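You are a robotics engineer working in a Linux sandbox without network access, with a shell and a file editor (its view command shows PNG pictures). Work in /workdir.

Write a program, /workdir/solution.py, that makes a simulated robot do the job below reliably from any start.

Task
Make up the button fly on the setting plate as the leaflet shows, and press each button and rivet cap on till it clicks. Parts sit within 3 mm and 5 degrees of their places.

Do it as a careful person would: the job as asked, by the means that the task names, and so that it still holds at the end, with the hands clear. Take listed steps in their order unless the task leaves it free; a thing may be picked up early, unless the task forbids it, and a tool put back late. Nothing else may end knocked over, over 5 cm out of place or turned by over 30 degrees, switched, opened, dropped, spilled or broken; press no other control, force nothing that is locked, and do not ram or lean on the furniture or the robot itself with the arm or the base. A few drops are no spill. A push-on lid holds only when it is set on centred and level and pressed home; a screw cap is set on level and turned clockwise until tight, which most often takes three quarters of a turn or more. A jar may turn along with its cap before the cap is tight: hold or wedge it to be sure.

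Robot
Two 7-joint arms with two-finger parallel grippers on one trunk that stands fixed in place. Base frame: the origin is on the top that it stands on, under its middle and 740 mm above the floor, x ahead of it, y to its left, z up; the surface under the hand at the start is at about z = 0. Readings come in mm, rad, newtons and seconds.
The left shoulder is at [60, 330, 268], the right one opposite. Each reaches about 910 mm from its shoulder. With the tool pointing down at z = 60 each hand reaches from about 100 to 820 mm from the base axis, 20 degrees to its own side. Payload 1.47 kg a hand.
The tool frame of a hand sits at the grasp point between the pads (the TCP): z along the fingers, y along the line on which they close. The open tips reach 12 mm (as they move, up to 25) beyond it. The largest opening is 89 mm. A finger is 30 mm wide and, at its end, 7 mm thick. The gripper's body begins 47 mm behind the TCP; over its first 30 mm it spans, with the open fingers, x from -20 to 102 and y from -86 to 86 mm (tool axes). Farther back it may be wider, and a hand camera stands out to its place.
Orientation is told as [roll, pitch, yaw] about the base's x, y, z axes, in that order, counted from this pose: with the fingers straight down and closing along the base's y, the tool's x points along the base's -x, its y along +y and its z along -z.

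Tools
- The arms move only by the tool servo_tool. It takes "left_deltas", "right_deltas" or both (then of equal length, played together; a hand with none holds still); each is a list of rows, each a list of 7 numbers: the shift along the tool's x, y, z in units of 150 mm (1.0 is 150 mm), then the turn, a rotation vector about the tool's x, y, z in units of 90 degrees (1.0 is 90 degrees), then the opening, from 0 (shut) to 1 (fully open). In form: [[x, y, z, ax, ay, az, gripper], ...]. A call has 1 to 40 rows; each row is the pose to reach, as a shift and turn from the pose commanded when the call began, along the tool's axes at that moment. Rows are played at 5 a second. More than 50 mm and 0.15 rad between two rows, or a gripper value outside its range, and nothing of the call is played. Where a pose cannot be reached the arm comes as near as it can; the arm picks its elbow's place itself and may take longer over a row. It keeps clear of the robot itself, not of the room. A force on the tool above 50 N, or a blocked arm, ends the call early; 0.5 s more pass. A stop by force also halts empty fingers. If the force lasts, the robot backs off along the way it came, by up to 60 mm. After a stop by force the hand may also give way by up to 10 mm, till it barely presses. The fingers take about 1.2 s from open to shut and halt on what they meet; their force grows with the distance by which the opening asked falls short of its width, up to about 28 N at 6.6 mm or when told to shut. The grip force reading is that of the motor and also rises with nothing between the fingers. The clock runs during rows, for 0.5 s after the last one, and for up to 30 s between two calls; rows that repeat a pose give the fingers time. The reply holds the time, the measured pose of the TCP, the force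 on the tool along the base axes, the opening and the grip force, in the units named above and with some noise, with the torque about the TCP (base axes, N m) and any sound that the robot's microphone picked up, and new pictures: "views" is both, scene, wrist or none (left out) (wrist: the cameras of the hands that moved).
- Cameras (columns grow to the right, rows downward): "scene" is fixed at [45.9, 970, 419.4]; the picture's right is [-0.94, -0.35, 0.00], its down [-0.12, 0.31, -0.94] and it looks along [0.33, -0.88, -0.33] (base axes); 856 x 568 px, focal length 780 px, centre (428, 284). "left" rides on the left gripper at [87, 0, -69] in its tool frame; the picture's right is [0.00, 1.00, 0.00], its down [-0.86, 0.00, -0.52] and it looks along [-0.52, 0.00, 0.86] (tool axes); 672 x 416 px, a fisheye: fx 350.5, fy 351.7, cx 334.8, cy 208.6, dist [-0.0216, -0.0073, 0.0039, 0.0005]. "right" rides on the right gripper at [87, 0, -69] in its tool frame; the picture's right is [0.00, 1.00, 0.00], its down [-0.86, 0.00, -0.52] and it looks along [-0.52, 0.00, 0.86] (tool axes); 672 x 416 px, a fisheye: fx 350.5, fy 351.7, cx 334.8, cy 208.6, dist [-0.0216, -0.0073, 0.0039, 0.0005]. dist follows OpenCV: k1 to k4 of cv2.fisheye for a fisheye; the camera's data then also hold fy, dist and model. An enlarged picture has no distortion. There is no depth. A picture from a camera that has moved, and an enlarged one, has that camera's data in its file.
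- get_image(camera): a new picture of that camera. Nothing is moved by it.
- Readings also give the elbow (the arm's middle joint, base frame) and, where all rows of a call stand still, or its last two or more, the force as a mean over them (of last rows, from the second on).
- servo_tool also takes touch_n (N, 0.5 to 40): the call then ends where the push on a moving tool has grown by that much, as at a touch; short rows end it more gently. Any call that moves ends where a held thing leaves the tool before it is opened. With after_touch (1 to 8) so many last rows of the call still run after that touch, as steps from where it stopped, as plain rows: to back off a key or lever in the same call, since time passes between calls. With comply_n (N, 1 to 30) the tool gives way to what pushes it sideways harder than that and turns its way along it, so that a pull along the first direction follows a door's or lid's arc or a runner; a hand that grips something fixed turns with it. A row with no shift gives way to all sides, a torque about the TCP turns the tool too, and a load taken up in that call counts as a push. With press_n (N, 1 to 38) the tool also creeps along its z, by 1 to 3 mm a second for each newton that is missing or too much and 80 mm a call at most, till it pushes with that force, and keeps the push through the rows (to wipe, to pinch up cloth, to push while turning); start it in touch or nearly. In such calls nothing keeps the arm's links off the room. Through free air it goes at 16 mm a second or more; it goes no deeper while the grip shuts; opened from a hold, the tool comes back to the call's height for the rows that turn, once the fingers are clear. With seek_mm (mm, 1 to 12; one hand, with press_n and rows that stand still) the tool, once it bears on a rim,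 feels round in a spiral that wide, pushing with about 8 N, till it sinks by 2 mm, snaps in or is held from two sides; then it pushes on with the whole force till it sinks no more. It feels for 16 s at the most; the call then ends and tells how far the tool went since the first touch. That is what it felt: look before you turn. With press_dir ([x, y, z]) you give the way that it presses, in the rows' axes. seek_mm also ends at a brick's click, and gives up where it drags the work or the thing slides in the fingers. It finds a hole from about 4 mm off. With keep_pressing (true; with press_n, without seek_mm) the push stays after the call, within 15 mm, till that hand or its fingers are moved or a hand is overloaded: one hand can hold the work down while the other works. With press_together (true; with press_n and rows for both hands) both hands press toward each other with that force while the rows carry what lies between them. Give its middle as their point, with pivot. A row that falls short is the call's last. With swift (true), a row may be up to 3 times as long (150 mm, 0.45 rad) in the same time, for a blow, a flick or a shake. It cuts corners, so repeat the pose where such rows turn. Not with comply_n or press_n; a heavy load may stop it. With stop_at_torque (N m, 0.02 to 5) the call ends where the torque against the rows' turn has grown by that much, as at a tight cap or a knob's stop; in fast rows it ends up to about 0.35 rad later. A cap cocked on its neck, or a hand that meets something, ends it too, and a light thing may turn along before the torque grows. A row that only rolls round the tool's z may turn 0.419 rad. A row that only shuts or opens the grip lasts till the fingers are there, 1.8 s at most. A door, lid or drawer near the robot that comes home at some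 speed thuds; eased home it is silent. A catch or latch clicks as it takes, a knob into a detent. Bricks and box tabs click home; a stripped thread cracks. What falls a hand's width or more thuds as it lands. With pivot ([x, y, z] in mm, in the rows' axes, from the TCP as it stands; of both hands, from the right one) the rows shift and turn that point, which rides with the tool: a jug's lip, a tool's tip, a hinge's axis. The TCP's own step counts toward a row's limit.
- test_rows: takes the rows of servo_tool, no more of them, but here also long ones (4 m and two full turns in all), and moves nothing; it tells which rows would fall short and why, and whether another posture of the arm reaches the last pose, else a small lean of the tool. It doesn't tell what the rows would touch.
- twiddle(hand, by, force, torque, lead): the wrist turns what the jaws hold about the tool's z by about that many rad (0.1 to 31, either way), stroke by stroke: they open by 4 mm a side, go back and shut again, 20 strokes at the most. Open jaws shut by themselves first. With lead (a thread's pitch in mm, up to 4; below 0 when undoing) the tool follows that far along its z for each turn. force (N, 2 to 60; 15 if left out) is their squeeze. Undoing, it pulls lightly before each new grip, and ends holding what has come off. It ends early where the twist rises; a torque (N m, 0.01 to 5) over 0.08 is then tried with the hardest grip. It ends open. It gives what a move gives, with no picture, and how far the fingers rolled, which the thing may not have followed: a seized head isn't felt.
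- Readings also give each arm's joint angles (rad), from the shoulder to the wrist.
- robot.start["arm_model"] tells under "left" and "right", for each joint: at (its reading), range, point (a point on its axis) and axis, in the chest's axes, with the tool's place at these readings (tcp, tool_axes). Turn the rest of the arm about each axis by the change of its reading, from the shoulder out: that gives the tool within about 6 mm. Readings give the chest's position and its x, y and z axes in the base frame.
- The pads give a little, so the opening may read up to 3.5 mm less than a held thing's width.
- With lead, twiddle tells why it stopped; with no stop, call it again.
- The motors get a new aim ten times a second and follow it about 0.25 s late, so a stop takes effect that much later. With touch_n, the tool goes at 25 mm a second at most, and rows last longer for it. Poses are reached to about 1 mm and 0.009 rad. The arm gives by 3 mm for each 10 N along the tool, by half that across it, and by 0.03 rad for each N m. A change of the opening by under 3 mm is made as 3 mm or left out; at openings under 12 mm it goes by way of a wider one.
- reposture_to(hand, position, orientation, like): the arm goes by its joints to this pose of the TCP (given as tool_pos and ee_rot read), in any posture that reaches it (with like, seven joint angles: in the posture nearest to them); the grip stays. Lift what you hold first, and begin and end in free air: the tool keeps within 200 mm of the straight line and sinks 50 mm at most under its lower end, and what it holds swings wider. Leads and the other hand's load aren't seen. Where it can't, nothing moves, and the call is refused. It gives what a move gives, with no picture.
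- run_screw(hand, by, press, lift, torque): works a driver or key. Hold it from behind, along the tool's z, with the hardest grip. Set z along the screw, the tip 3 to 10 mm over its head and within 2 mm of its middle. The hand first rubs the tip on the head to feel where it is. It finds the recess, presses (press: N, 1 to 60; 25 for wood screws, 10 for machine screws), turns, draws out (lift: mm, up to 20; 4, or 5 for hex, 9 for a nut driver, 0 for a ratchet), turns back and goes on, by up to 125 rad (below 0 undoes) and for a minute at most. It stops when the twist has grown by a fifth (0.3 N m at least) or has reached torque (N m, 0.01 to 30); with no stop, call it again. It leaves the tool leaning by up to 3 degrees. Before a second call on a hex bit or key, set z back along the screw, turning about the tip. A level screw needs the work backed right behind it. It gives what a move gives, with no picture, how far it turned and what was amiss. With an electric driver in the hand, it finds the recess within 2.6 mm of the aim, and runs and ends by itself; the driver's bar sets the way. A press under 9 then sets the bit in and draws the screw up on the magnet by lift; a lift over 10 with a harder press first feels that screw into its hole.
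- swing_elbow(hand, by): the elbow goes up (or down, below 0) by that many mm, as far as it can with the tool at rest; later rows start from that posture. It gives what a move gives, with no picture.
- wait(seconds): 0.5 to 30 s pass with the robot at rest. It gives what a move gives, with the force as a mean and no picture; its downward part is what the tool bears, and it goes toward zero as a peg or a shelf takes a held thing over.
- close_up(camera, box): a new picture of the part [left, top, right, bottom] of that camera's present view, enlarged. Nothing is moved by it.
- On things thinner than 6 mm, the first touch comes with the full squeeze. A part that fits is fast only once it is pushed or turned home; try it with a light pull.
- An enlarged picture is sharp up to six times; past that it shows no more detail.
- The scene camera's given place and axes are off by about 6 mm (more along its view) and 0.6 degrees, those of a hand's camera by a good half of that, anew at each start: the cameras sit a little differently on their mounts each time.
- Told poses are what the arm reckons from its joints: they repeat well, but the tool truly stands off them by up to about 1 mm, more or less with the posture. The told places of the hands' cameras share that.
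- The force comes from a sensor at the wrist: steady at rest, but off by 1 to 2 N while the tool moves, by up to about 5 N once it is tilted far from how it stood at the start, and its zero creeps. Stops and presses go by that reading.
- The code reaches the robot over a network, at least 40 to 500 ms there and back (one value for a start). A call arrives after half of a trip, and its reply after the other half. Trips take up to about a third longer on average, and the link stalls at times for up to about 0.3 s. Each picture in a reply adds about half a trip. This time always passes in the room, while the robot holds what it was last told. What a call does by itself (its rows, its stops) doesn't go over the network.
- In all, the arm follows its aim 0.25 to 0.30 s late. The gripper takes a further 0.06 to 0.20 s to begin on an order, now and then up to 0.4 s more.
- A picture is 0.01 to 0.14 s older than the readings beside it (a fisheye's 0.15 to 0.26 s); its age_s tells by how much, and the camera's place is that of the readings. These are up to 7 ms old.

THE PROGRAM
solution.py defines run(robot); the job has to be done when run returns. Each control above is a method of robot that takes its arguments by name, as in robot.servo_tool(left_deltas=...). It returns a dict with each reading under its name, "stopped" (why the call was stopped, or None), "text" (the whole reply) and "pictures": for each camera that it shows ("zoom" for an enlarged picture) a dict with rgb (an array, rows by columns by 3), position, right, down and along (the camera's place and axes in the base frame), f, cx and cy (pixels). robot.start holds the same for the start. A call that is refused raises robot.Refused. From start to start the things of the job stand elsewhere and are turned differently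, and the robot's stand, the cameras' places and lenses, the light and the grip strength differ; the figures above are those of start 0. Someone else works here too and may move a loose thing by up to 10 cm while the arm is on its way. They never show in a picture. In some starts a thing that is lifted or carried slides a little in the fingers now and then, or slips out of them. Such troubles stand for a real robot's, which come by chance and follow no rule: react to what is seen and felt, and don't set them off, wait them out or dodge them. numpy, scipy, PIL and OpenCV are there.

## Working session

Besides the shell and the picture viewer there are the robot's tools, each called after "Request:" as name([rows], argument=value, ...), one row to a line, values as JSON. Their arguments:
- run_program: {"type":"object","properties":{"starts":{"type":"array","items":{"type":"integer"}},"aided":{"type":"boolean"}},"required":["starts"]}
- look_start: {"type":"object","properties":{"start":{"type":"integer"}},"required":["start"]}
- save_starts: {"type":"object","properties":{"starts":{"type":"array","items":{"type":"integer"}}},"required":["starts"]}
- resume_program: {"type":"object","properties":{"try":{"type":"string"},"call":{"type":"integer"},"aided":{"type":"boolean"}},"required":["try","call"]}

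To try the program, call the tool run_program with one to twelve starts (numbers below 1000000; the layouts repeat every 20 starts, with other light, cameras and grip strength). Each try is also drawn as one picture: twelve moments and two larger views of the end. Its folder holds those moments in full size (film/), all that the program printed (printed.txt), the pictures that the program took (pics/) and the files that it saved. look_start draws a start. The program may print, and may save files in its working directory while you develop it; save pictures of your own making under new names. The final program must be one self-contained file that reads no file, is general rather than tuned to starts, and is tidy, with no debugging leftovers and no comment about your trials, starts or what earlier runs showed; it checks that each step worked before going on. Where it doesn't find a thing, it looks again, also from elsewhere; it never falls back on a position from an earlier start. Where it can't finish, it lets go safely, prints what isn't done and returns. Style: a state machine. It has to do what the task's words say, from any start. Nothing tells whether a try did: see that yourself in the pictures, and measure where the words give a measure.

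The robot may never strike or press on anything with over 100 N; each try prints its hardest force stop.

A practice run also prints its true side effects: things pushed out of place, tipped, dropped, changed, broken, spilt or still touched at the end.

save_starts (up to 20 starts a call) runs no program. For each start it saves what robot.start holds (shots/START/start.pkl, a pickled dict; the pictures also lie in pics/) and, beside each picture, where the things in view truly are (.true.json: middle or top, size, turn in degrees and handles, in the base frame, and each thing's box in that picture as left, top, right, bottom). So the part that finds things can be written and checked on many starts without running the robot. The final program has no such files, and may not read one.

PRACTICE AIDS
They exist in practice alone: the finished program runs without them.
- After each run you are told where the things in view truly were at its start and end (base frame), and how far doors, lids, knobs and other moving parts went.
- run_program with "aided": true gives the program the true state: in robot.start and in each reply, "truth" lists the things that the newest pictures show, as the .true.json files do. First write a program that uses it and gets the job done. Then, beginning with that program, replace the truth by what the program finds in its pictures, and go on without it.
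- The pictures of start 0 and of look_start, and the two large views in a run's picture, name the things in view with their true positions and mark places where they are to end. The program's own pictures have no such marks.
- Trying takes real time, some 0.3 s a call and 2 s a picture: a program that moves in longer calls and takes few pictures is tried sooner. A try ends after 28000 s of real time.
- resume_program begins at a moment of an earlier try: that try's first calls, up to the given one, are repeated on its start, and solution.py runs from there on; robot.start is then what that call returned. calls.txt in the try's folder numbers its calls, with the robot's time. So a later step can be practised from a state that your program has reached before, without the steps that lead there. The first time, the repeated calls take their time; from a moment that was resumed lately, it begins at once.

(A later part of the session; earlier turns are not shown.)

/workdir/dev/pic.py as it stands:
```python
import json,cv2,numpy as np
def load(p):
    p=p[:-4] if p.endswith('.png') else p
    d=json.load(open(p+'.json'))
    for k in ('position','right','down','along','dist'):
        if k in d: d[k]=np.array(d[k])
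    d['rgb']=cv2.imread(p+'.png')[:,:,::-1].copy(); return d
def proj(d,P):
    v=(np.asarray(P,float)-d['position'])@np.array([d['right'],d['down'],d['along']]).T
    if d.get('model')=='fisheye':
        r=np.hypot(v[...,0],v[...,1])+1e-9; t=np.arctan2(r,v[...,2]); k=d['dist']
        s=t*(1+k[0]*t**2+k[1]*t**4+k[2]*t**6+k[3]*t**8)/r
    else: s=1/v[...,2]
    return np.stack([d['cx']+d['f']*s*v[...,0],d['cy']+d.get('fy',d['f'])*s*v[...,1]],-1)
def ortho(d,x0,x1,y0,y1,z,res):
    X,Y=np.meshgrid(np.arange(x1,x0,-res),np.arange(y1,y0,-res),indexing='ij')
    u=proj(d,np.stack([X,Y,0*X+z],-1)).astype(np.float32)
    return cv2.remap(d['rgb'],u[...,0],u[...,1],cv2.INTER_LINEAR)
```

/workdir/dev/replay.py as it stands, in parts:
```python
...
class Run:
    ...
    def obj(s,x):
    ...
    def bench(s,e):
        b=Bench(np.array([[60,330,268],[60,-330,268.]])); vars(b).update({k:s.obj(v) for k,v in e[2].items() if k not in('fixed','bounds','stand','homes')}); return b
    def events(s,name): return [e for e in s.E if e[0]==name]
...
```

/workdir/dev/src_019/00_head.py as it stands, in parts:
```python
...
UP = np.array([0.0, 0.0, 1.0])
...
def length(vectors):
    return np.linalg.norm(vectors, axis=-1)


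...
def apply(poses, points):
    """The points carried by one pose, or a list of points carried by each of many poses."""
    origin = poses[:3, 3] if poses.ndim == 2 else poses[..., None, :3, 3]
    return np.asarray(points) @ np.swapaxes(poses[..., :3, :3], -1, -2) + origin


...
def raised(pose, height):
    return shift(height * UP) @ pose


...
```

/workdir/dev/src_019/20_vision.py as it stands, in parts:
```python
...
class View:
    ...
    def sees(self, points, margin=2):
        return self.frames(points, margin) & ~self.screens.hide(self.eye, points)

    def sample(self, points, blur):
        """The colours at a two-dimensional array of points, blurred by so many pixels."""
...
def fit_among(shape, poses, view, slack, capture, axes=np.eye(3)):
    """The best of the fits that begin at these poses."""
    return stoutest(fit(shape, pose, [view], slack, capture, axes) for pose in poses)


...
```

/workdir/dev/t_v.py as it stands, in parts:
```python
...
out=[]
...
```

```bash
cd /workdir/dev; cat src/70_job.py
```

```text
# --------------------------------------------------------------------------------------------
# The job
# --------------------------------------------------------------------------------------------

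# Shifts in the tool's axes, tried in turn for a part that doesn't go in.
SIDESTEPS = np.array([(0, 0, 0), (0.7, 0, 0), (-0.7, 0, 0), (1.4, 0, 0), (-1.4, 0, 0),
                      (0, 0.7, 0), (0, -0.7, 0)])
FLAT_RELEASE = 3.0  # denim and patch are let go this high on the pins, with the fingertips clear
PRESS_FORCES = (8, 13, 17, 21, 25, 29, 33, 37, 41, 43)
CAP_PINCH = 17  # pushed harder than this, a cap slides between the pads
PRESS_TRAVEL = 2.6  # a part that goes farther without a click is sliding between the pads
SETBACKS_A_SEAT = 14


class Seat:
    """Where a part belongs, in the plate's frame, and the part once it is there."""

    def __init__(self, shape, place, height):
        self.shape, self.place, self.part = shape, shift((*place, height)), None


def leaflet_seats():
    stack = DENIM.thickness + PATCH.thickness
    return ([Seat(TACK, place, -RECESS) for place in ROW]
            + [Seat(POST, place, -RECESS) for place in PAIR]
            + [Seat(DENIM, ROW[0], DENIM.thickness), Seat(PATCH, np.mean(PAIR, axis=0), stack)]
            + [Seat(BUTTON, place, DENIM.thickness) for place in ROW]
            + [Seat(CAP, place, stack) for place in PAIR])


class Job:
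    """The state machine. Each state is a method that gives the next state, or raises Setback."""

    def __init__(self, robot):
        self.arms = [Arm(robot, "right"), Arm(robot, "left")]
        self.bench = Bench(np.array([arm.chain.shoulder for arm in self.arms]))
        self.planner = Planner(self.bench, self.arms)
        self.finder = Finder(self.bench, self.planner)
        self.seats, self.uncalibrated = leaflet_seats(), list(self.arms)
        self.overview = self.seat = self.part = self.grip = self.in_hand = self.target = None
        self.last_seen, self.setbacks = None, collections.Counter()
        self.glances = self.tries = 0
        self.presses = 0  # left for the button or cap that sits on its pin

    def run(self):
        state = self.survey
        while state:
            try:
                state = state()
            except (Setback, ValueError, IndexError, TypeError, cv2.error) as setback:
                print(f"{state.__name__}: {setback}")
                if isinstance(setback, NoWay) and self.in_hand is None and not self.presses:
                    self.part = None  # it lies where it lay
                state = None if state == self.finish else self._unless_spent(self.recover)

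    def _unless_spent(self, state):
        """Count a setback against the seat in work, and go on unless there were too many."""
        self.setbacks[self.seat] += 1
        return state if self.setbacks[self.seat] < SETBACKS_A_SEAT else self.finish

    # ---- getting ready

    def survey(self):
        """Find the plate and the mat from high up."""
        for arm in self.arms:
            arm.move(opening=0)
        for distance, side in itertools.product((490, 380), (80, 200, -40)):
            point = np.array([320.0, side, 0.0])
            arm = self.planner.look_at(point, distance, 10 * DEGREE, arms=self.arms[:1],
                                       penalty=lambda eyes, _: (point[0] - eyes[:, 0]) / 10)
            self.overview = arm, arm.shot()
            if self.finder.find_plate(*self.overview):
                return self.calibrate
        raise Setback("the setting plate is not to be seen")

    def calibrate(self):
        """Hover over the plate with one hand, and find how its camera sits."""
        arm, plate = self.uncalibrated[0], self.bench.plate
        bare = shift(apply(plate.pose, BARE_SPOT) + finger_reach(0) * UP)
        hover = self.planner.lowering(arm, bare @ turn("z", full_turn(24)) @ DOWN, arm.load, 0)[2]
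        self.planner.travel(arm, hover)
        arm.rest()
        self.finder.calibrate(arm, sets_frame=arm is self.arms[0])
        self.finder.find_plate(*self.overview)
        self.uncalibrated.remove(arm)
        self.last_seen = plate.middle
        return self.calibrate if self.uncalibrated else self.search

    def inspect(self):
        """See whether the pins, or the denim and the patch that cover them, still sit right."""
        bench = self.bench
        top = bench.fitted[-1].shape if bench.fitted else TACK
        seats = [seat for seat in self.seats if (seat.part or seat is self.seat)
                 and seat.shape in (PINS if top in PINS else FLATS)]
        if not seats or top in (BUTTON, CAP):
            return self.search
        places = apply(bench.plate.pose, [apply(seat.place, seat.shape.middle) for seat in seats])
        arm = self.planner.look_at((places.min(axis=0) + places.max(axis=0)) / 2, 210, 25 * DEGREE)
        verdicts = self.finder.inspect(arm, seats)
        if top in FLATS:  # the patch sits right only if the denim does
            verdicts = itertools.accumulate(verdicts, min)
        for seat, place, filled in zip(seats, places, verdicts):
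            if filled and not seat.part:
                bench.loose = [old for old in bench.loose if length(old.middle - place) > 8]
                self._fill(seat)
            elif filled is False and seat.part:
                print(f"inspect: a {seat.shape.name} has left its seat")
                bench.fitted.remove(seat.part)
                if top in PINS:
                    bench.loose.append(seat.part)
                seat.part, self.last_seen = None, place
        return self.search

    def search(self):
        """Look for all the parts that are still needed and not known."""
        if not self.bench.leaflet:
            self.finder.find_leaflet()
        self.finder.search(self.last_seen, self._missing)
        return self.choose

    def _fill(self, seat):
        seat.part = Part(seat.shape, self.bench.plate.pose @ seat.place)
        self.bench.fitted.append(seat.part)

    def _open_seats(self):
        return [seat for seat in self.seats if seat.part is None]

    def _missing(self):
        needed = collections.Counter(seat.shape for seat in self._open_seats())
        return needed - collections.Counter(part.shape for part in self.bench.loose)

    # ---- taking a part

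    def choose(self):
        """Choose a part for the next seat, the arm and the grip. What has gone astray is cleared
        away first, from the top down, and so is what hems in the part that is needed."""
        self.seat, self.part, self.glances = self._open_seats()[0], None, 0
        for arm in self.arms:
            arm.clicked = False
        strays = [part for part in self.bench.loose if self._astray(part)]
        parts = ([part for part in strays if part.shape is PATCH]
                 or [part for part in strays if part.shape is DENIM] or strays
                 or [part for part in self.bench.loose if part.shape is self.seat.shape])
        if not parts:
            raise Setback(f"no {self.seat.shape.name} has been found")
        neighbours = [part for part in self.bench.loose
                      if part.shape in SMALL and 0 < length(part.middle - parts[0].middle) < 32]
        self.grip = self._best_grip(parts) or self._best_grip(neighbours)
        self.part = self.grip.part if self.grip else parts[0]
        return self.approach if self.grip and self.grip.direct else self.study

    def _astray(self, part):
        """Whether a flat part is off its rests, or a small one lies where the denim belongs."""
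        if part.shape in FLATS:
            return length(part.middle - apply(self.bench.homes[part.shape], part.shape.middle)) > 12
        points = apply(part.pose, part.shape.cloud) * (1, 1, 0) + PLATE_TOP * UP
        return Solids(Part(DENIM, self.bench.plate.pose).blocks()).distance(points).min() < 3

    def _best_grip(self, parts):
        """The best grip from which a part can be fitted; else the best to set it down with."""
        shape, seat = self.seat.shape, self.bench.plate.pose @ self.seat.place
        best = None
        for direct in (True, False):
            for grip in filter(None, (self.planner.grip(arm, part, direct)
                                      for arm in self.arms for part in parts)):
                goes_back = shape in FLATS and self._astray(grip.part)
                if direct and grip.part.shape is shape and not goes_back:
                    in_hand = inverse(grip.pose) @ grip.part.pose
                    cost = self.planner.fitting(grip.arm, shape, seat, in_hand, grip.width)[0]
                    grip.direct, grip.cost = np.isfinite(cost), grip.cost + min(cost, REGRIP_COST)
                grip.cost += 4 * grip.arm.parked
                best = grip if not best or grip.cost < best.cost else best
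            if best and best.cost < REGRIP_COST:
                break
        return best

    def _regrip(self, shows):
        """Choose the grip again, now that the part has been looked at."""
        if not shows:
            raise Setback(f"the {self.part.shape.name} is no longer where it was")
        self.grip = self._best_grip([self.part])
        if not self.grip:
            raise Setback(f"there is no way to take the {self.part.shape.name}")

    def study(self):
        """Look at a part that can't be fitted as it lies from two sides."""
        self._regrip(self.finder.study(self.part))
        return self.approach

    def approach(self):
        """Hover over the part, look at it again, and settle the grip."""
        grip, part, arm, shape = self.grip, self.part, self.grip.arm, self.part.shape
        self.planner.travel(arm, grip.hover)
        arm.move(opening=opening_for(grip.width), hold=2)
        view = self.finder.look_past(arm, apply(part.pose, shape.cloud), 12, without=part)
        self._regrip(self.finder.refit(part, view))
        self.glances += 1
        if part.shape is not shape:
            return self.retry
        change = inverse(grip.hover) @ self.grip.hover
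        if self.grip.arm is arm and length(change[:3, 3]) < 15 and np.trace(change) > 3.9:
            return self.pick
        if self.glances > 2:
            self.planner.travel(self.grip.arm, self.grip.hover)
            return self.pick
        return self.approach

    def pick(self):
        """Come down round the part, shut the fingers on it and lift it."""
        grip, part, arm = self.grip, self.part, self.grip.arm
        self.planner.tried.append(grip.pose)
        arm.move((grip.hover, 5), (grip.pose @ shift(-4 * UP), 4), (grip.pose, 1),
                 opening=opening_for(grip.width), touch=3)
        if length((arm.pose - grip.pose)[:3, 3]) > 2:
            raise Setback(f"the fingers met something beside the {part.shape.name}")
        if part.shape in FLATS and not grip.direct:  # feel for what is under its thin edges
            arm.move((grip.pose @ shift(4.5 * UP), 0.5), opening=grip.width + 4, touch=TOUCH)
        arm.move(opening=0 if part.shape in SMALL else grip.width - 7)
        if not self._holding():
            raise Setback(f"the fingers read {arm.width} mm on the {part.shape.name}")
        miss = (inverse(arm.pose) @ grip.pose)[:3, 3] * (1, 0, 1)  # the pads centre it
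        self._carry(shift(miss) @ inverse(grip.pose) @ part.pose)
        self.bench.loose.remove(part)
        self.last_seen, self.tries = part.middle, 0
        self._lift(arm)
        self._confirm_hold()
        return self.carry if grip.direct else self.set_down

    def _holding(self):
        return abs(self.grip.arm.width - self.grip.width) < 1.2 + 0.03 * self.grip.width

    def _confirm_hold(self):
        if not self._holding():
            raise Setback(f"the {self.part.shape.name} has left the fingers")
        self.last_seen = self.grip.arm.pose[:3, 3]

    def _carry(self, in_hand):
        """Note how the part sits in the hand, or with None that the hand is empty."""
        self.in_hand = in_hand
        held = in_hand is not None
        self.grip.arm.load = apply(in_hand, self.part.shape.cloud) if held else np.zeros((0, 3))

    @staticmethod
    def _lift(arm):
        rise = HOVER - lowest(arm.aim, np.vstack([arm.load, finger_points(arm.width, arm.width)]))
        if rise > 4:
            arm.move((raised(arm.aim, 4), 2), (raised(arm.aim, rise), 10))

    def _let_go(self):
        """Open the fingers round the part, which becomes a loose one again, and lift them."""
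        arm, part = self.grip.arm, self.part
        part.pose, part.views = arm.pose @ self.in_hand, []
        self.bench.loose.append(part)
        self._carry(None)
        widest = 2 * part.shape.radius + 3 if part.shape in SMALL else 0
        arm.move(opening=max(opening_for(self.grip.width), widest))
        self._lift(arm)

    def set_down(self):
        """Stand the part on a free spot, to take it again better."""
        arm, shape = self.grip.arm, self.part.shape
        cost, pose, hover = self.planner.setting_down(arm, shape, self.in_hand)
        if not np.isfinite(cost):
            raise Setback(f"there is no free spot for the {shape.name}")
        self.planner.travel(arm, hover)
        self._confirm_hold()
        arm.move((raised(pose, 4), 5), (raised(pose, -4), 0.6), touch=TOUCH)
        if shape in SMALL and (arm.pose - pose)[2, 3] > 7 and len(self.planner.taken) < 3:
            self.planner.taken.append(apply(pose @ self.in_hand, shape.middle))
            raise Setback(f"something lies where the {shape.name} was to stand")
        self._let_go()
        if shape in SMALL:
            foot = self.part.middle * (1, 1, 0)
            self.part.pose = shift(foot + UP * self.bench.level_at(foot))
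        return self.retry

    def retry(self):
        self.part = None
        return self._unless_spent(self.inspect)

    # ---- fitting it

    def carry(self):
        """Take the part over its seat."""
        arm, shape = self.grip.arm, self.part.shape
        self.target = self.bench.plate.pose @ self.seat.place
        cost, _, hover = self.planner.fitting(arm, shape, self.target, self.in_hand, arm.width)
        if not np.isfinite(cost):
            return self.set_down
        self.planner.travel(arm, hover)
        self._confirm_hold()
        return self.align

    def _fitted_pose(self):
        """The tool's pose, nearest to its present one, that has the part in its seat."""
        yaw = yaw_of(inverse(self.target) @ self.grip.arm.aim @ self.in_hand)
        if self.part.shape in FLATS:
            yaw = np.pi * round(yaw / np.pi)
        return self.target @ turn("z", yaw) @ inverse(self.in_hand)

    def align(self):
        """From close over the seat, see a pin's recess, or how another part sits in the fingers."""
        arm, shape = self.grip.arm, self.part.shape
        arm.move((raised(self._fitted_pose(), 22 if shape in SMALL else 48), 8), hold=2)
        self._confirm_hold()
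        view = self.finder.look(arm, np.vstack([apply(arm.pose, arm.load),
                                                apply(self.target, shape.cloud)]), 10)
        if shape in PINS:
            view.screens.blocks += Part(shape, arm.pose @ self.in_hand).blocks()
            recess = self.finder.recess_in(view, self.seat)
            self.target = self.target if recess is None else recess
        else:
            seen = self.finder.held_in(view, arm, shape, self.in_hand)
            slide = shift(apply(seen, shape.middle) - apply(self.in_hand, shape.middle))
            self._carry(slide @ self.in_hand if shape in SMALL else seen)
        return self.lower

    def lower(self):
        """Come down onto the seat, and judge by the height reached whether the part went in."""
        arm, shape = self.grip.arm, self.part.shape
        pose = self._fitted_pose() @ shift(SIDESTEPS[self.tries] * (1 if shape in SMALL else 1.6))
        clear, step, end = ((RECESS + 1.5, 0.4, -1.2) if shape in PINS
                            else (12, 0.8, -2.5 if shape in SMALL else FLAT_RELEASE))
        arm.descend(pose, (clear + 8, clear + 4, clear), step, end)
        self._confirm_hold()
        gap = (arm.pose - pose)[2, 3]
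        if gap < (0.9 + 0.3 * bool(self.tries) if shape in PINS else 4.6):
            if shape in (BUTTON, CAP):
                self.presses = 3
                return self.press
            self._let_go()
            return self.check
        self.tries += 1
        if self.tries == len(SIDESTEPS):
            raise Setback(f"the {shape.name} stops {gap:.1f} mm above its seat")
        return self.align

    def _push(self, most=np.inf):
        """Push harder step by step till it clicks. The arm gives way by swinging up about its
        shoulder, so the aim goes down along that arc."""
        arm, start = self.grip.arm, self.grip.arm.pose
        lever = start[:3, 3] - arm.chain.shoulder
        dip = np.cross(UP, lever) / length(lever[:2]) ** 2  # the swing that lowers it by 1 mm
        unloaded, give, sunk = arm.force[2] - TOUCH / 2, 0.45, start
        for force in PRESS_FORCES:
            if arm.clicked or force > most or (start - sunk)[2, 3] > PRESS_TRAVEL:
                break
            swing = force * give * dip
            aim = nudged(sunk, np.cross(swing, lever), 0.7 * swing, sunk[:3, 3])
            arm.move((aim, 1), hold=2, trim=0)
            give = np.clip((arm.pose - aim)[2, 3] / max(arm.force[2] - unloaded, 4), 0.2, 0.8)
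            sunk = raised(start, (arm.pose - start)[2, 3])
        arm.move((raised(sunk, 0.3), 3), trim=0)

    def press(self):
        """Press the button or cap home as it is held."""
        self._push(CAP_PINCH if self.part.shape is CAP else np.inf)
        self._let_go()
        return self.press_on_top

    def press_on_top(self):
        """Unless it has clicked, press it home with the shut fingertips."""
        arm, shape = self.grip.arm, self.part.shape
        if arm.clicked:
            return self.tick_off
        self.presses -= 1
        top = (shift(self.target[:3, 3] + (shape.height + finger_reach(0)) * UP)
               @ turn("z", yaw_of(arm.aim @ DOWN)) @ DOWN)
        arm.move(opening=0)
        arm.descend(top, (11, 7, 4), 0.4, -2.5)
        if not -1.5 < (arm.pose - top)[2, 3] < 3:
            self.presses = 0
            raise Setback(f"the {shape.name} does not sit on its pin")
        self._push()
        self._lift(arm)
        if not arm.clicked:
            raise Setback(f"the {shape.name} did not click")
        return self.tick_off

    def check(self):
        """See that the part sits in its seat."""
        if self.finder.inspect(self.grip.arm, [self.seat], self.part)[0]:
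            return self.tick_off
        print(f"check: the {self.part.shape.name} does not sit right")
        return self.retry

    def tick_off(self):
        self.bench.loose.remove(self.part)
        self._fill(self.seat)
        self.part, self.presses, seats = None, 0, self._open_seats()
        if not seats:
            return self.finish
        layer_done = seats[0].shape is DENIM or self.seat.shape is PATCH
        return self.inspect if layer_done else self.choose

    # ---- when something went wrong, and the end

    def recover(self):
        """Lift the hands clear, and forget what is no longer sure."""
        for arm in self.arms:
            arm.rest()
        if self.in_hand is not None:
            if self.presses:
                self._let_go()
            elif self._holding():
                self._lift(self.grip.arm)
                return self.set_down
            else:
                self._carry(None)
                self.last_seen = (self.last_seen + self.grip.arm.pose[:3, 3]) / 2
        for arm in self.arms:
            if arm.width > arm.opening + 1:
                arm.move(opening=min(arm.width + 8, FULL_OPENING))
            self._lift(arm)
        if self.presses:
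            return self.press_on_top
        if self.part in self.bench.loose:
            self.bench.loose.remove(self.part)
            self.last_seen = self.part.middle
        self.part = None
        return self.survey if self.uncalibrated else self.inspect

    def finish(self):
        """Put down what is still held, take the hands away, and tell what is left undone."""
        with contextlib.suppress(Setback):
            if self.in_hand is not None:
                arm = self.grip.arm
                drop = min(lowest(arm.aim, arm.load) + 3, 150)
                arm.move((raised(arm.aim, -drop), max(1, drop / 38)), touch=TOUCH)
                self._let_go()
        for arm in self.arms:
            with contextlib.suppress(Setback):
                self._lift(arm)
                self.planner.park(arm)
        undone = collections.Counter(seat.shape.name for seat in self._open_seats())
        print("Not fitted: " + ", ".join(f"{count} x {name}" for name, count in undone.items())
              if undone else "The button fly is made up.")


def run(robot):
    Job(robot).run()
```

```bash
cd /workdir/dev; cat src/90_debug.py src/94_drop.py replay.py; for s in 0 20; do echo == $s; grep -v '^ ' ../runs/019_start$s/log.txt | tail -60 | cut -c1-200; done
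```

```text
# ---------------- development only ----------------
import pickle, time, traceback
np.set_printoptions(suppress=True, precision=2, linewidth=250)
_S = {'job': None, 'n': 0, 'clock': 0, 't0': time.time()}
def _log(*a):
    with open('log.txt', 'a') as f: print('%6.1f' % _S['clock'], *a, file=f)
def _plain(x):
    if isinstance(x, View): return ('View', x.n)
    if isinstance(x, (Turned, Flat)): return ('Shape', x.name)
    if isinstance(x, Block): return ('Block', x.to_own, x.half, x.rounding)
    if isinstance(x, Part): return ('Part', x.shape.name, x.pose, [v.n for v in x.views])
    if isinstance(x, Match): return ('Match', x.shape.name, x.pose, x.share, x.evidence)
    if isinstance(x, Seat): return ('Seat', x.shape.name, x.place)
    if isinstance(x, Arm): return ('Arm', {k: v for k, v in vars(x).items() if k not in ('robot', 'chain', 'lens')})
    if isinstance(x, (list, tuple)): return [_plain(y) for y in x]
    if isinstance(x, dict) or callable(x) or np.size(x) > 9999: return None
    return x
def _short(x):
    if isinstance(x, View): return 'v%d' % x.n
    if isinstance(x, (Turned, Flat)): return x.name
    if isinstance(x, Seat): return 'seat'
    if isinstance(x, Arm): return x.side
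    if isinstance(x, Grip): return 'grip(%s %s direct=%s w=%s cost=%.1f lean=%.0f inhand=%s)' % (x.arm.side, _short(x.part), x.direct, x.width, x.cost, tilt_of(x.pose @ DOWN) / DEGREE, _short(inverse(x.pose) @ x.part.pose))
    if isinstance(x, (Part, Match)): return '%s%s/%.0f' % (x.shape.name, apply(x.pose, x.shape.middle), tilt_of(x.pose) / DEGREE) + (' s=%.2f e=%.0f' % (x.share, x.evidence) if isinstance(x, Match) else '')
    if isinstance(x, (list, tuple)): return '[' + ' '.join(_short(y) for y in x) + ']'
    if isinstance(x, np.ndarray) and x.shape == (4, 4): return '%s z%s' % (x[:3, 3], np.array2string(x[:3, 2], precision=3))
    if isinstance(x, dict) or callable(x) or np.size(x) > 99: return '.'
    return str(x)
def _trace(cls, name):
    raw = cls.__dict__[name]; static = isinstance(raw, staticmethod); f = getattr(cls, name)
    def g(*a, **k):
        args = a if static else a[1:]
        b = _S['job'].bench
        rec = [name, _plain(args), {key: _plain(v) for key, v in vars(b).items()}]
        text = _short(args); t = time.time()
        r = f(*a, **k)
        _log('    ', name, text, '->', _short(r), '(%.1fs)' % (time.time() - t))
        with open('events.pkl', 'ab') as o: pickle.dump(rec + [None if isinstance(r, Grip) else _plain(r)], o)
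        return r
    setattr(cls, name, staticmethod(g) if static else g)
for _n in ('identify', 'identify_flat', 'recess_in', 'held_in', 'is_seated', 'refit', 'find_plate', 'find_leaflet', '_sight_fingertips', '_scan', '_new_spots'): _trace(Finder, _n)
_trace(Job, '_best_grip')
_vi = View.__init__
def _view_init(self, picture, camera, screens):
    _vi(self, picture, camera, screens); _S['n'] += 1; self.n = _S['n']
    with open('views.pkl', 'ab') as o: pickle.dump((self.n, {k: v for k, v in picture.items() if k != 'rgb'}, camera, _plain(screens.blocks)), o)
View.__init__ = _view_init
_ac = Arm._call
def _call(self, control, **k):
    try: r = _ac(self, control, **k)
    except Setback as e: _log('        REFUSED', self.side, self.joints, np.array(k.get('like', 0)), np.array(k.get('position', 0)), e); raise
    _S['calls'] = _S.get('calls', 0) + 1
    if 'clock' in r and self.side + '_tool_pos' in r:
        _S['clock'] = r['clock']; s = self.side + '_'
        _log('        #%d' % _S['calls'], control[:6], self.side, np.array(r[s + 'tool_pos']) + self.bias, 'rot', r[s + 'ee_rot'], 'F', r[s + 'contact_force'], 'w', r[s + 'width'], (r['stopped'] or '')[:110],
             *[l for l in r['text'].splitlines() if 'heard' in l], *(['q', np.array(r[s + 'joint angles']), 'dq %.2f' % abs(np.array(k['like']) - r[s + 'joint angles']).max()] if 'like' in k else []))
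    return r
Arm._call = _call
_am = Arm.move
def _move(self, *legs, **k):
    if legs and (k.get('touch') or k.get('trim') == 0): _log('          aim', legs[-1][0][:3, 3], Rotation.from_matrix((legs[-1][0] @ DOWN)[:3, :3]).as_euler('xyz').round(3).tolist())
    return _am(self, *legs, **k)
Arm.move = _move
_ls = least_squares
def least_squares(f, x, **k):
    s = _ls(f, x, **k); _log('     BA', s.x, 'rms %.3f max %.2f n %d' % (np.sqrt((s.fun ** 2).mean() * 1.5), abs(s.fun).max(), len(s.fun))); return s
def _state(name):
    f = getattr(Job, name)
    def g(self):
        _log(name.upper(), 'real %.0f' % (time.time() - _S['t0']))
        try: return f(self)
        except Setback as e: _log('  SETBACK', name, e); raise
        except Exception: _log(traceback.format_exc()); raise
    g.__name__ = name; setattr(Job, name, g)
for _n in [n for n in vars(Job) if not n.startswith('_') and n != 'run']: _state(_n)
def run(robot):
    _S['job'] = job = Job(robot)
    pickle.dump({k: v for k, v in robot.start.items()}, open('start.pkl', 'wb'))
    job.run()
    print('clock %.0f real %.0f views %d' % (_S['clock'], time.time() - _S['t0'], _S['n']))

# dev only: let go of the flats on purpose, to practise the recovery
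_D = collections.Counter(); _carry0 = Job.carry; _choose0 = Job.choose
def carry(self):
    arm, shape = self.grip.arm, self.part.shape
    rng = _S.setdefault('rng', np.random.default_rng(int(abs(self.bench.plate.pose[0, 3]) * 1e6)))
    _D[shape] += 1
    if shape not in FLATS or _D[shape] > (1 if shape is DENIM else 3): return _carry0(self)
    first = arm.aim; _carry0(self); self.setbacks.clear()
    way = circle(360)[rng.integers(360)]; w = arm.opening
    if shape is DENIM and rng.random() < 0.5:
        self.align(); pose = self._fitted_pose(); arm.descend(pose, (20, 16, 12), 0.8, 5)
        goal = nudged(arm.aim, way * rng.uniform(10, 50), UP * rng.uniform(-.35, .35), arm.aim[:3, 3]); kind = 'drag'
    else:
        back = (first - arm.aim)[:3, 3] * (1, 1, 0) * (rng.uniform(0.1, 0.95) if _D[shape] == 2 or shape is DENIM and rng.random() < 0.7 else 0)
        goal = nudged(arm.aim, back + way * rng.uniform(3, 25 if _D[shape] < 3 else 60) + UP * rng.uniform(0, 20), UP * rng.uniform(-1, 1) * (0.2 if shape is DENIM else 0.5), arm.aim[:3, 3]); kind = 'drop'
    print('INJECT', kind, shape.name, (goal - arm.aim)[:3, 3].round()); _log('INJECT', kind, shape.name)
    with contextlib.suppress(Setback): arm.move((goal, 8 if kind == 'drag' else 25))
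    arm.move(opening=w + 14); self._lift(arm); arm.move(opening=w)
    raise Setback('injected')
def choose(self):
    if self._open_seats()[0].shape is BUTTON and not any(map(self._astray, self.bench.loose)): return self.finish
    return _choose0(self)
Job.carry, Job.choose = carry, choose
exec(open('/workdir/dev/env.py').read())
SH={s.name:s for s in (*SMALL,PLATE,DENIM,PATCH,MAT,LEAFLET,FINGERTIPS)}
def loadall(p):
    out=[]
    with open(p,'rb') as f:
        while True:
            try: out.append(pickle.load(f))
            except EOFError: return out
class Run:
    def __init__(s,d):
        s.d=d=glob.glob('/workdir/runs/'+d)[0]; s.start=int(d.split('start')[1].split('_')[0]); s.V={v[0]:v for v in loadall(d+'/views.pkl')}; s.E=loadall(d+'/events.pkl')
        s.pics=[(f[:-5],json.load(open(f))) for f in sorted(glob.glob(d+'/pics/*.json')) if 'true' not in f]
    def file(s,n):
        m=s.V[n][1]; key=lambda j:np.r_[j['position'],j['f'],j['cx'],j['cy'],100*np.array(j['along'])]
        return min(s.pics,key=lambda p:abs(key(p[1])-key(m)).sum())[0]
    @functools.lru_cache(maxsize=6)
    def view(s,n):
        _,m,cam,scr=s.V[n]; d=dict(m); d['rgb']=cv2.imread(s.file(n)+'.png')[:,:,::-1].copy()
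        v=View(d,cam,Solids(s.obj(scr))); v.rgb=d['rgb']; v.n=n; v.picture=d; return v
    def obj(s,x):
        if isinstance(x,list): return [s.obj(y) for y in x]
        if not isinstance(x,tuple): return x
        k=x[0]
        if k=='View': return s.view(x[1])
        if k=='Shape': return SH[x[1]]
        if k=='Block': b=Block.__new__(Block); b.to_own,b.half,b.rounding=x[1:]; return b
        if k=='Part': p=Part(SH[x[1]],x[2]); p.vn=x[3]; return p
        if k=='Match': return Match(SH[x[1]],*x[2:])
        if k=='Seat': q=Seat(SH[x[1]],(0,0),0); q.place=x[2]; return q
        if k=='Arm': a=Arm.__new__(Arm); vars(a).update(x[1]); return a
    def bench(s,e):
        b=Bench(np.array([[60,330,268],[60,-330,268.]])); vars(b).update({k:s.obj(v) for k,v in e[2].items() if k not in('fixed','bounds','stand','homes')}); return b
    def events(s,name): return [e for e in s.E if e[0]==name]
    def truth(s,point):
        t=min([t for t in things(s.start) if t['name'] in NAMES],key=lambda t:length((np.array(t['centre'])-point)[:2]))
        return t,length((np.array(t['centre'])-point)[:2])
def short(m): return 'None' if m is None else '%s%s/%.0f s=%.2f e=%.0f'%(m.shape.name,apply(m.pose,m.shape.middle).round(1),tilt_of(m.pose)/DEGREE,m.share,m.evidence)
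def label(im,t,y=14): cv2.putText(im,t,(2,y),0,0.45,(0,0,0),3,16); cv2.putText(im,t,(2,y),0,0.45,(0,255,255),1,16); return im
def tile(im,t,S=480):
    s=S/max(im.shape); im=cv2.resize(im,None,fx=s,fy=s,interpolation=cv2.INTER_AREA)
    c=np.zeros((S,S,3),np.uint8); c[:im.shape[0],:im.shape[1]]=im[:S,:S]; return label(c,t)
== 0
== 20
1099.2         #659 servo_ right [249.9 247.8  77.4] rot [0.0, 0.004, -1.328] F [-0.9, -0.1, -0.2] w 67.9 
1100.3         #660 servo_ right [249.9 247.6  77.2] rot [0.0, 0.002, -1.328] F [-0.8, 0.3, -0.3] w 75.6 
1101.7         #661 servo_ right [249.9 247.6  77.2] rot [0.0, 0.002, -1.328] F [-0.9, 0.2, -0.1] w 60.5 
1101.7 RECOVER real 2623
1102.9         #662 wait right [249.9 247.6  77.2] rot [0.0, 0.002, -1.328] F [-1.1, 0.3, -0.1] w 60.5 
1104.1         #663 wait left [500.09 486.94 398.  ] rot [-0.012, -0.104, 2.5] F [1.3, -0.1, 0.1] w 50.0 
1104.1 INSPECT real 2625
1105.5         #664 repost right [257.6 187.2 145.3] rot [-0.002, -0.016, -1.573] F [-0.9, 0.5, 0.1] w 60.5  q [ 1.22  0.37 -0.02  1.8   0.    0.99 -0.36] dq 0.02
1106.7         #665 wait right [257.4 187.4 144.8] rot [-0.002, -0.017, -1.571] F [-0.9, 0.4, -0.3] w 60.5 
1106.7      is_seated [v258 seat] -> True (0.2s)
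1106.7      is_seated [v259 seat] -> False (0.1s)
1110.3         #668 repost right [246.2 229.2 153.6] rot [-0.002, -0.049, -0.002] F [-0.7, 0.2, -0.1] w 60.5  q [ 1.22  0.46  0.05  1.65 -0.08  1.02 -1.83] dq 0.05
1111.5         #669 wait right [246.4 229.1 153.6] rot [0.0, -0.049, -0.005] F [-0.8, 0.2, 0.0] w 60.5 
1111.5      is_seated [v260 seat] -> False (0.2s)
1111.5 SEARCH real 2639
1113.3         #671 repost right [282.1 228.8 224.6] rot [0.0, 0.309, -0.262] F [-0.9, 0.1, -0.1] w 60.5  q [ 1.04  0.51  0.05  1.37  0.28  1.34 -1.87] dq 0.05
1114.6         #672 wait right [282.4 228.7 224.7] rot [0.0, 0.309, -0.262] F [-0.7, 0.4, -0.1] w 60.5 
1114.6      identify_flat [leather patch[247.86 252.95  26.  ]/0 v262] -> leather patch[248.97 254.32  28.26]/15 s=0.76 e=62 (1.1s)
1114.6      refit [leather patch[247.86 252.95  26.  ]/0 v262 0.62] -> True (1.1s)
1114.6      _new_spots [v261 .] -> [[227.53 161.3   26.  ] [229.28 121.44  26.  ] [268.86 230.64  30.  ] [231.1  102.46  26.  ] [312.86 230.47  30.  ] [312.57 155.59  30.  ] [248.06 254.05  33.  ] [31
1114.6      _scan [right [250.05 239.45  72.8 ] .] -> [v261 []] (6.4s)
1114.6 CHOOSE real 2648
1114.6      _best_grip [[leather patch[248.97 254.32  28.26]/15]] -> grip(right leather patch[248.97 254.32  28.26]/15 direct=False w=68 cost=10.1 lean=15 inhand=[-0.   -0.   16.33] z[ 0.  0. -1.]) (0
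1114.6 STUDY real 2649
1120.8         #675 repost right [249.3 258.  153.7] rot [0.0, -0.054, -2.358] F [-0.7, 0.2, -0.2] w 60.5  q [ 1.26  0.61 -0.01  1.4   0.03  1.18  0.45] dq 0.01
1121.9         #676 wait right [249.7 258.  154.1] rot [-0.001, -0.054, -2.358] F [-0.7, 0.3, -0.1] w 60.5 
1121.9      identify_flat [leather patch[248.97 254.32  28.26]/15 v263] -> leather patch[249.66 254.95  28.41]/15 s=0.73 e=58 (1.7s)
1121.9      refit [leather patch[248.97 254.32  28.26]/15 v263 0.42] -> True (1.7s)
1121.9      _best_grip [[leather patch[249.66 254.95  28.41]/15]] -> grip(right leather patch[249.66 254.95  28.41]/15 direct=False w=68 cost=8.4 lean=15 inhand=[-0.    0.   15.53] z[-0. -0. -1.]) (0.
1121.9 APPROACH real 2660
1125.4         #678 repost right [248.8 279.  121.1] rot [-0.042, -0.258, -1.365] F [-0.8, 0.5, -0.3] w 60.5  q [ 1.28  0.99  0.04  0.83 -0.11  1.58 -0.45] dq 0.04
1126.9         #679 servo_ right [248.6 279.  121. ] rot [-0.042, -0.258, -1.367] F [-0.9, 0.5, 0.0] w 76.3 
1126.9      identify_flat [leather patch[249.66 254.95  28.41]/15 v264] -> leather patch[248.91 254.42  27.42]/13 s=0.76 e=62 (1.0s)
1126.9      refit [leather patch[249.66 254.95  28.41]/15 v264] -> True (1.0s)
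1126.9      _best_grip [[leather patch[248.91 254.42  27.42]/13]] -> grip(right leather patch[248.91 254.42  27.42]/13 direct=False w=68 cost=10.1 lean=13 inhand=[ 0.    0.   16.33] z[ 0. -0. -1.]) (0
1126.9 PICK real 2670
1126.9           aim [249.01 258.07  43.34] [-0.049, -0.221, -1.377]
1133.8         #681 servo_ right [249.1 258.3  43.5] rot [-0.047, -0.218, -1.379] F [-0.9, 0.4, -0.2] w 76.3 
1133.8           aim [248.98 257.06  38.95] [-0.049, -0.221, -1.377]
1136.0         #682 servo_ right [249.1 258.1  42.3] rot [-0.047, -0.22, -1.379] F [-1.0, 0.1, 0.6] w 72.4 stopped in row 6 (right hand): the force on the tool changed by as much as was asked; the com
1138.0         #683 servo_ right [249.3 258.6  43.3] rot [-0.045, -0.218, -1.377] F [-0.8, 2.3, 2.0] w 67.9 
1139.7         #684 servo_ right [249.2 258.   73.9] rot [-0.047, -0.22, -1.379] F [-0.8, 0.5, -0.3] w 67.9 
1139.7 SET_DOWN real 2721
1142.0         #685 repost right [410.5 -39.   69. ] rot [0.002, 0.004, 3.14] F [-0.9, 0.4, -0.3] w 67.9  q [ 0.68  0.21  0.01  2.29 -0.01  0.64  0.7 ] dq 0.01
1142.0           aim [410.48 -38.52  36.41] [-0.0, -0.0, -3.141]
1145.6         #686 servo_ right [410.5 -38.7  41. ] rot [0.002, 0.003, -3.14] F [-0.7, 0.3, 0.7] w 67.9 stopped in row 14 (right hand): the force on the tool changed by as much as was asked; the comm
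1146.7         #687 servo_ right [410.6 -38.7  40.9] rot [0.002, 0.003, -3.14] F [-0.7, 0.3, 0.2] w 75.6 
1148.4         #688 servo_ right [410.4 -39.1  67. ] rot [0.0, 0.005, -3.14] F [-0.6, 0.3, -0.3] w 75.6 
1148.4 RETRY real 2752
1148.4 INSPECT real 2752
1150.8         #689 repost right [255.8 193.8 145.7] rot [0.0, -0.021, -3.142] F [-0.7, 0.7, -0.2] w 75.6  q [1.19 0.38 0.02 1.78 0.01 0.98 1.2 ] dq 0.02
1152.0         #690 wait right [255.8 193.8 145.7] rot [0.0, -0.021, -3.142] F [-0.8, 0.4, 0.0] w 75.6 
1152.0      is_seated [v265 seat] -> True (0.2s)
1152.0      is_seated [v266 seat] -> False (0.1s)
1156.2         #693 repost right [249.3 234.3 153.8] rot [0.0, -0.049, -2.094] F [-0.6, 0.5, -0.2] w 75.6  q [ 1.26  0.53 -0.02  1.53  0.02  1.13  0.18] dq 0.02
1157.3         #694 wait right [249.3 234.3 153.8] rot [0.0, -0.049, -2.094] F [-0.6, 0.4, -0.3] w 75.6 
1157.3      is_seated [v267 seat] -> True (0.1s)
1157.3 SEARCH real 2770
1157.3 FINISH real 2770
1160.0         #696 repost right [ 526.8 -304.2  398.7] rot [0.096, -0.026, 2.985] F [-0.8, 0.8, -0.6] w 75.6  q [ 1.18  0.09 -1.14  1.5  -0.01  1.65  0.19] dq 0.08
```

```bash
cd /workdir/dev; cat env.py | head -30; cat t_v.py; cat > t_fs.py <<'E'
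exec(open('/workdir/dev/replay.py').read())
import sys
for d in sorted(glob.glob('/workdir/runs/'+sys.argv[1])):
    if not os.path.isdir(d): continue
    R=Run(os.path.basename(d))
    for e in R.events('is_seated'):
        if e[1][1][1] not in ('denim','leather patch'): continue
        view,seat=R.obj(e[1]); b=R.bench(e); shape=seat.shape
        pose=b.plate.pose@seat.place
        match = fit_among(shape, (pose, raised(pose, 5)), view, (3, 3, 5, 0.1, 0.1, 0.03), 3)
        misses = length(apply(match.pose, shape.holes) - apply(pose, shape.holes))
        pts,nrm=shape.points[shape.rim],np.cross(shape.tangents[shape.rim],UP)
        ins=apply(match.pose,pts-5*nrm); out=apply(match.pose,pts+2*nrm-shape.thickness*UP)
        ci=view.sample(ins[None],1.5)[0][view.sees(ins)]; co=view.sample(out[None],1.5)[0][view.sees(out)]
        print(os.path.basename(d),view.n,shape.name[:5],e[3],'s=%.2f miss=%.1f'%(match.share,misses.max()),np.median(ci,0).round(2),np.median(co,0).round(2))
E
python t_fs.py '019_start*' 2>&1 | grep leath | head -120
```

```text
import sys,pickle,time,glob,json,os; sys.path.insert(0,'/workdir/dev')
for f in sorted(glob.glob('/workdir/dev/src/[0-7]*.py')): exec(compile(open(f).read(),f,'exec'))
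from pic import load; from mont import mont; from truth import things
np.set_printoptions(suppress=True,precision=2,linewidth=200)
class No:
    blocks=[]
    def hide(s,e,p): return np.zeros(p.shape[:-1],bool)
def paint(im,v,shape,pose,col=(0,255,0)):
    P,t,w=shape.outline(pose,v.eye)
    for u in v.pixels(P[v.sees(P)]): cv2.circle(im,tuple((u*16).astype(int).tolist()),14,col,-1,16,4)
    return im
def draw(v,shape,pose,size=280):
    im=paint(v.rgb[:,:,::-1].copy(),v,shape,pose)
    return cv2.getRectSubPix(im,(size,size),tuple(v.pixels(apply(pose,shape.middle)))) if size else im
NAMES={'button tack':TACK,'rivet post':POST,'jeans button':BUTTON,'rivet cap':CAP,'leather patch':PATCH,'denim fly piece':DENIM}
def corner(s):
    p=[t for t in things(s) if t['name']=='leather patch'][0]['centre']; return np.array([p[0]-94,p[1]+271.4,21])
# usage: t_v.py run:n,n,n ...   draws mat + identified parts in those views
exec(open('/workdir/dev/replay.py').read())
out=[]
for a in sys.argv[1:]:
    d,ns=a.split(':'); R=Run(d)
    for n in map(int,ns.split(',')):
        v=R.view(n); im=v.rgb[:,:,::-1].copy(); t=''
        for k,e in enumerate(R.E):
            if e[0]=='identify' and e[1][1][-1][1]==n or e[0]=='identify_flat' and e[1][2][1]==n:
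                m=R.obj(e[3]); paint(im,v,m.shape,m.pose); t=short(m)
                paint(im,v,MAT,R.bench(R.E[min(k+1,len(R.E)-1)]).mat.pose,(255,0,255))
            if e[0]=='held_in' and e[1][0][1]==n:
                a=R.obj(e[1]); paint(im,v,a[2],a[1].pose@e[3]); t='held'
        out.append(label(tile(im,'%s v%d'%(d,n),S),t,30) if (S:=int(os.environ.get('S',420))) else 0)
cv2.imwrite('/workdir/dev/m1.png',mont(out,min(4,len(out))))
019_start0 109 leath False s=0.41 miss=2.2 [ 3.63 -0.08 -0.4 ] [ 3.71 -0.02 -0.33]
019_start0 110 leath False s=0.38 miss=2.4 [ 3.88 -0.08 -0.4 ] [4.53 0.59 0.56]
019_start0 116 leath False s=0.37 miss=10.2 [ 3.92 -0.1  -0.42] [ 3.86 -0.09 -0.41]
019_start0 117 leath True s=0.46 miss=3.5 [ 3.8  -0.09 -0.42] [ 3.78 -0.08 -0.41]
019_start1 281 leath False s=0.36 miss=8.8 [ 3.97  0.   -0.3 ] [ 3.91 -0.13 -0.43]
019_start1 282 leath False s=0.32 miss=7.7 [ 3.67 -0.1  -0.39] [ 3.88 -0.04 -0.22]
019_start1 288 leath False s=0.48 miss=5.1 [ 3.83 -0.15 -0.46] [ 3.91 -0.14 -0.45]
019_start1 290 leath False s=0.42 miss=6.2 [ 3.75 -0.16 -0.47] [ 3.91 -0.14 -0.45]
019_start1 351 leath True s=0.58 miss=2.2 [ 3.73 -0.14 -0.46] [ 5.5 -0.  -0. ]
019_start17 612 leath True s=0.46 miss=2.7 [ 4.11 -0.11 -0.38] [ 4.27 -0.11 -0.38]
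019_start20 259 leath False s=0.36 miss=3.6 [ 4.12 -0.05 -0.32] [ 3.95 -0.07 -0.36]
019_start20 260 leath False s=0.27 miss=5.0 [4.21 0.57 0.56] [nan nan nan]
019_start20 266 leath False s=0.47 miss=5.7 [ 3.8  -0.1  -0.39] [ 3.86 -0.1  -0.39]
019_start20 267 leath True s=0.64 miss=3.1 [ 3.79 -0.09 -0.37] [ 3.83 -0.08 -0.37]
019_start23 144 leath False s=0.29 miss=4.9 [3.92 0.53 0.39] [ 3.89 -0.06 -0.4 ]
019_start23 145 leath False s=0.33 miss=7.5 [4.22 0.59 0.49] [ 4.07 -0.01 -0.37]
019_start23 151 leath True s=0.53 miss=2.4 [ 4.01 -0.13 -0.45] [ 4.   -0.1  -0.45]
019_start32 117 leath False s=0.37 miss=14.3 [ 3.87 -0.08 -0.37] [ 3.96 -0.04 -0.27]
019_start32 118 leath False s=0.29 miss=3.7 [ 3.65 -0.06 -0.33] [4.1  0.06 0.08]
019_start32 124 leath True s=0.46 miss=2.2 [ 3.95 -0.13 -0.45] [ 4.01 -0.13 -0.44]
019_start8 111 leath True s=0.54 miss=3.3 [ 3.92 -0.13 -0.41] [ 3.94 -0.13 -0.41]
```

```bash
cd /workdir/dev; (timeout 500 python t_fs.py '016_start*' > /tmp/fs16.txt 2>&1 &  timeout 500 python t_fs.py '017_start*' > /tmp/fs17.txt 2>&1; wait); grep -h leath /tmp/fs16.txt /tmp/fs17.txt | cut -c4-90; grep -h denim /tmp/fs16.txt /tmp/fs17.txt | cut -c4-70
```

```text
_start81 113 leath True s=0.74 miss=1.5 [4.29 0.54 0.52] [ 3.8   0.14 -0.21]
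_start82 80 leath True s=0.72 miss=1.5 [4.88 0.52 0.67] [ 4.31 -0.02 -0.37]
_start83 85 leath True s=0.76 miss=1.5 [4.33 0.55 0.53] [ 4.    0.07 -0.24]
_start85 112 leath True s=0.75 miss=1.8 [4.68 0.54 0.63] [4.52 0.17 0.06]
_start86 179 leath True s=0.77 miss=1.4 [4.37 0.51 0.46] [4.34 0.29 0.29]
_start87 116 leath True s=0.76 miss=1.0 [4.64 0.54 0.54] [4.4  0.26 0.12]
_start88 88 leath True s=0.78 miss=1.3 [4.21 0.52 0.52] [3.95 0.31 0.01]
_start89 72 leath True s=0.72 miss=1.0 [4.42 0.51 0.45] [ 3.81 -0.09 -0.42]
_start90 74 leath True s=0.78 miss=1.1 [4.44 0.54 0.55] [ 3.79  0.08 -0.17]
_start91 111 leath True s=0.74 miss=1.5 [4.23 0.56 0.54] [4.05 0.32 0.31]
_start80 121 leath True s=0.76 miss=1.4 [4.75 0.59 0.58] [ 4.36  0.16 -0.17]
_start84 79 leath True s=0.77 miss=2.0 [4.03 0.55 0.57] [4.26 0.36 0.45]
_start86 210 leath True s=0.70 miss=0.8 [4.44 0.51 0.46] [ 3.8   0.01 -0.38]
_start93 91 leath True s=0.78 miss=0.9 [3.97 0.48 0.47] [ 3.59 -0.1  -0.39]
_start94 122 leath True s=0.78 miss=1.0 [4.13 0.51 0.55] [4.06 0.26 0.21]
_start94 124 leath True s=0.65 miss=3.5 [4.29 0.51 0.57] [ 3.92 -0.12 -0.37]
_start95 106 leath True s=0.71 miss=1.1 [4.49 0.56 0.59] [ 4.14 -0.05 -0.27]
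_start96 122 leath True s=0.77 miss=1.6 [4.47 0.5  0.47] [4.28 0.19 0.09]
_start97 101 leath True s=0.73 miss=1.3 [4.51 0.57 0.59] [ 3.91  0.16 -0.16]
_start98 87 leath True s=0.68 miss=0.8 [4.52 0.53 0.49] [ 3.93 -0.07 -0.38]
_start99 113 leath True s=0.71 miss=1.2 [4.43 0.6  0.57] [ 3.82  0.18 -0.21]
_start81 110 denim True s=0.72 miss=1.8 [ 3.9  -0.07 -0.38] [5.   0
_start82 77 denim True s=0.74 miss=0.9 [ 4.08 -0.05 -0.39] [4.24 0.
_start83 82 denim True s=0.73 miss=0.8 [ 3.72 -0.15 -0.42] [4.66 0.
_start84 72 denim True s=0.79 miss=1.1 [ 3.57 -0.03 -0.3 ] [4.51 0.
_start84 81 denim False s=0.79 miss=12.0 [ 3.62  0.   -0.29] [3.97 
_start84 82 denim True s=0.80 miss=10.6 [ 3.69  0.03 -0.26] [4.81 0
_start84 91 denim True s=0.80 miss=11.2 [ 3.66 -0.04 -0.32] [4.59 0
_start84 100 denim False s=0.78 miss=11.6 [ 3.61  0.01 -0.28] [3.91
_start84 101 denim True s=0.80 miss=10.8 [ 3.66  0.02 -0.26] [4.76 
_start84 111 denim False s=0.78 miss=11.4 [ 3.53  0.01 -0.28] [3.82
_start84 112 denim False s=0.79 miss=10.9 [ 3.72  0.03 -0.26] [4.83
_start85 109 denim True s=0.63 miss=1.4 [ 3.9  -0.04 -0.37] [4.58 0
_start86 176 denim True s=0.75 miss=1.3 [ 3.77 -0.04 -0.4 ] [4.53 0
_start87 113 denim True s=0.77 miss=1.3 [ 3.74 -0.09 -0.42] [4.9  0
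_start88 85 denim True s=0.78 miss=1.1 [ 3.64 -0.09 -0.39] [4.65 0.
_start89 69 denim True s=0.64 miss=1.2 [ 3.83 -0.09 -0.43] [4.92 0.
_start90 71 denim True s=0.67 miss=1.7 [ 3.83 -0.07 -0.35] [4.82 0.
_start91 108 denim True s=0.68 miss=1.0 [ 3.56 -0.05 -0.36] [4.59 0
_start100 82 denim True s=0.80 miss=1.5 [ 3.68 -0.08 -0.34] [4.36 0
_start100 84 denim True s=0.67 miss=1.9 [ 3.45 -0.05 -0.33] [4.2  0
_start100 100 denim True s=0.53 miss=1.9 [ 3.6  -0.07 -0.33] [4.32 
_start100 117 denim True s=0.76 miss=2.4 [ 3.85 -0.1  -0.35] [5.16 
_start100 132 denim True s=0.75 miss=2.4 [ 3.71 -0.09 -0.34] [ 4.88
_start100 146 denim True s=0.79 miss=1.9 [ 3.83 -0.11 -0.36] [5.07 
_start100 162 denim True s=0.74 miss=1.8 [ 3.73 -0.13 -0.38] [4.58 
_start100 178 denim True s=0.56 miss=2.4 [ 3.78  0.01 -0.27] [4.47 
_start100 193 denim True s=0.59 miss=2.1 [ 3.57 -0.11 -0.34] [4.51 
_start100 199 denim False s=0.24 miss=5.1 [ 3.62 -0.07 -0.32] [4.19
_start100 200 denim True s=0.57 miss=3.3 [ 3.79 -0.04 -0.32] [ 5.  
_start100 205 denim True s=0.63 miss=1.7 [ 3.61 -0.1  -0.36] [4.24 
_start100 210 denim True s=0.73 miss=1.8 [ 3.7  -0.09 -0.34] [4.3  
_start100 215 denim True s=0.71 miss=1.9 [ 3.57 -0.1  -0.37] [4.28 
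_start100 219 denim True s=0.66 miss=1.7 [ 3.59 -0.1  -0.38] [4.27 
_start80 118 denim True s=0.72 miss=1.1 [ 3.72 -0.07 -0.39] [4.74 0
_start84 76 denim True s=0.78 miss=1.6 [ 3.42 -0.03 -0.3 ] [4.79 0.
_start86 207 denim True s=0.75 miss=1.9 [ 3.77 -0.04 -0.41] [4.52 0
_start92 96 denim True s=0.76 miss=1.5 [ 3.53 -0.06 -0.33] [4.18 0.
_start92 105 denim False s=0.12 miss=6.8 [4.23 0.03 0.04] [4.25 0.0
_start92 106 denim False s=0.14 miss=7.1 [4.21 0.01 0.01] [4.37 0.0
_start93 88 denim True s=0.63 miss=1.6 [ 3.65 -0.09 -0.39] [4.94 0.
_start94 119 denim True s=0.66 miss=1.8 [ 3.57 -0.05 -0.3 ] [4.95 0
_start95 103 denim True s=0.74 miss=1.6 [ 3.93 -0.06 -0.36] [4.95 0
_start96 119 denim True s=0.84 miss=1.1 [ 3.71 -0.13 -0.45] [4.62 0
_start97 98 denim True s=0.81 miss=1.1 [ 3.82 -0.04 -0.34] [4.6  0.
_start98 84 denim True s=0.60 miss=1.8 [ 3.88 -0.07 -0.4 ] [4.97 0.
_start99 110 denim True s=0.75 miss=1.8 [ 3.74 -0.07 -0.38] [4.47 0
```

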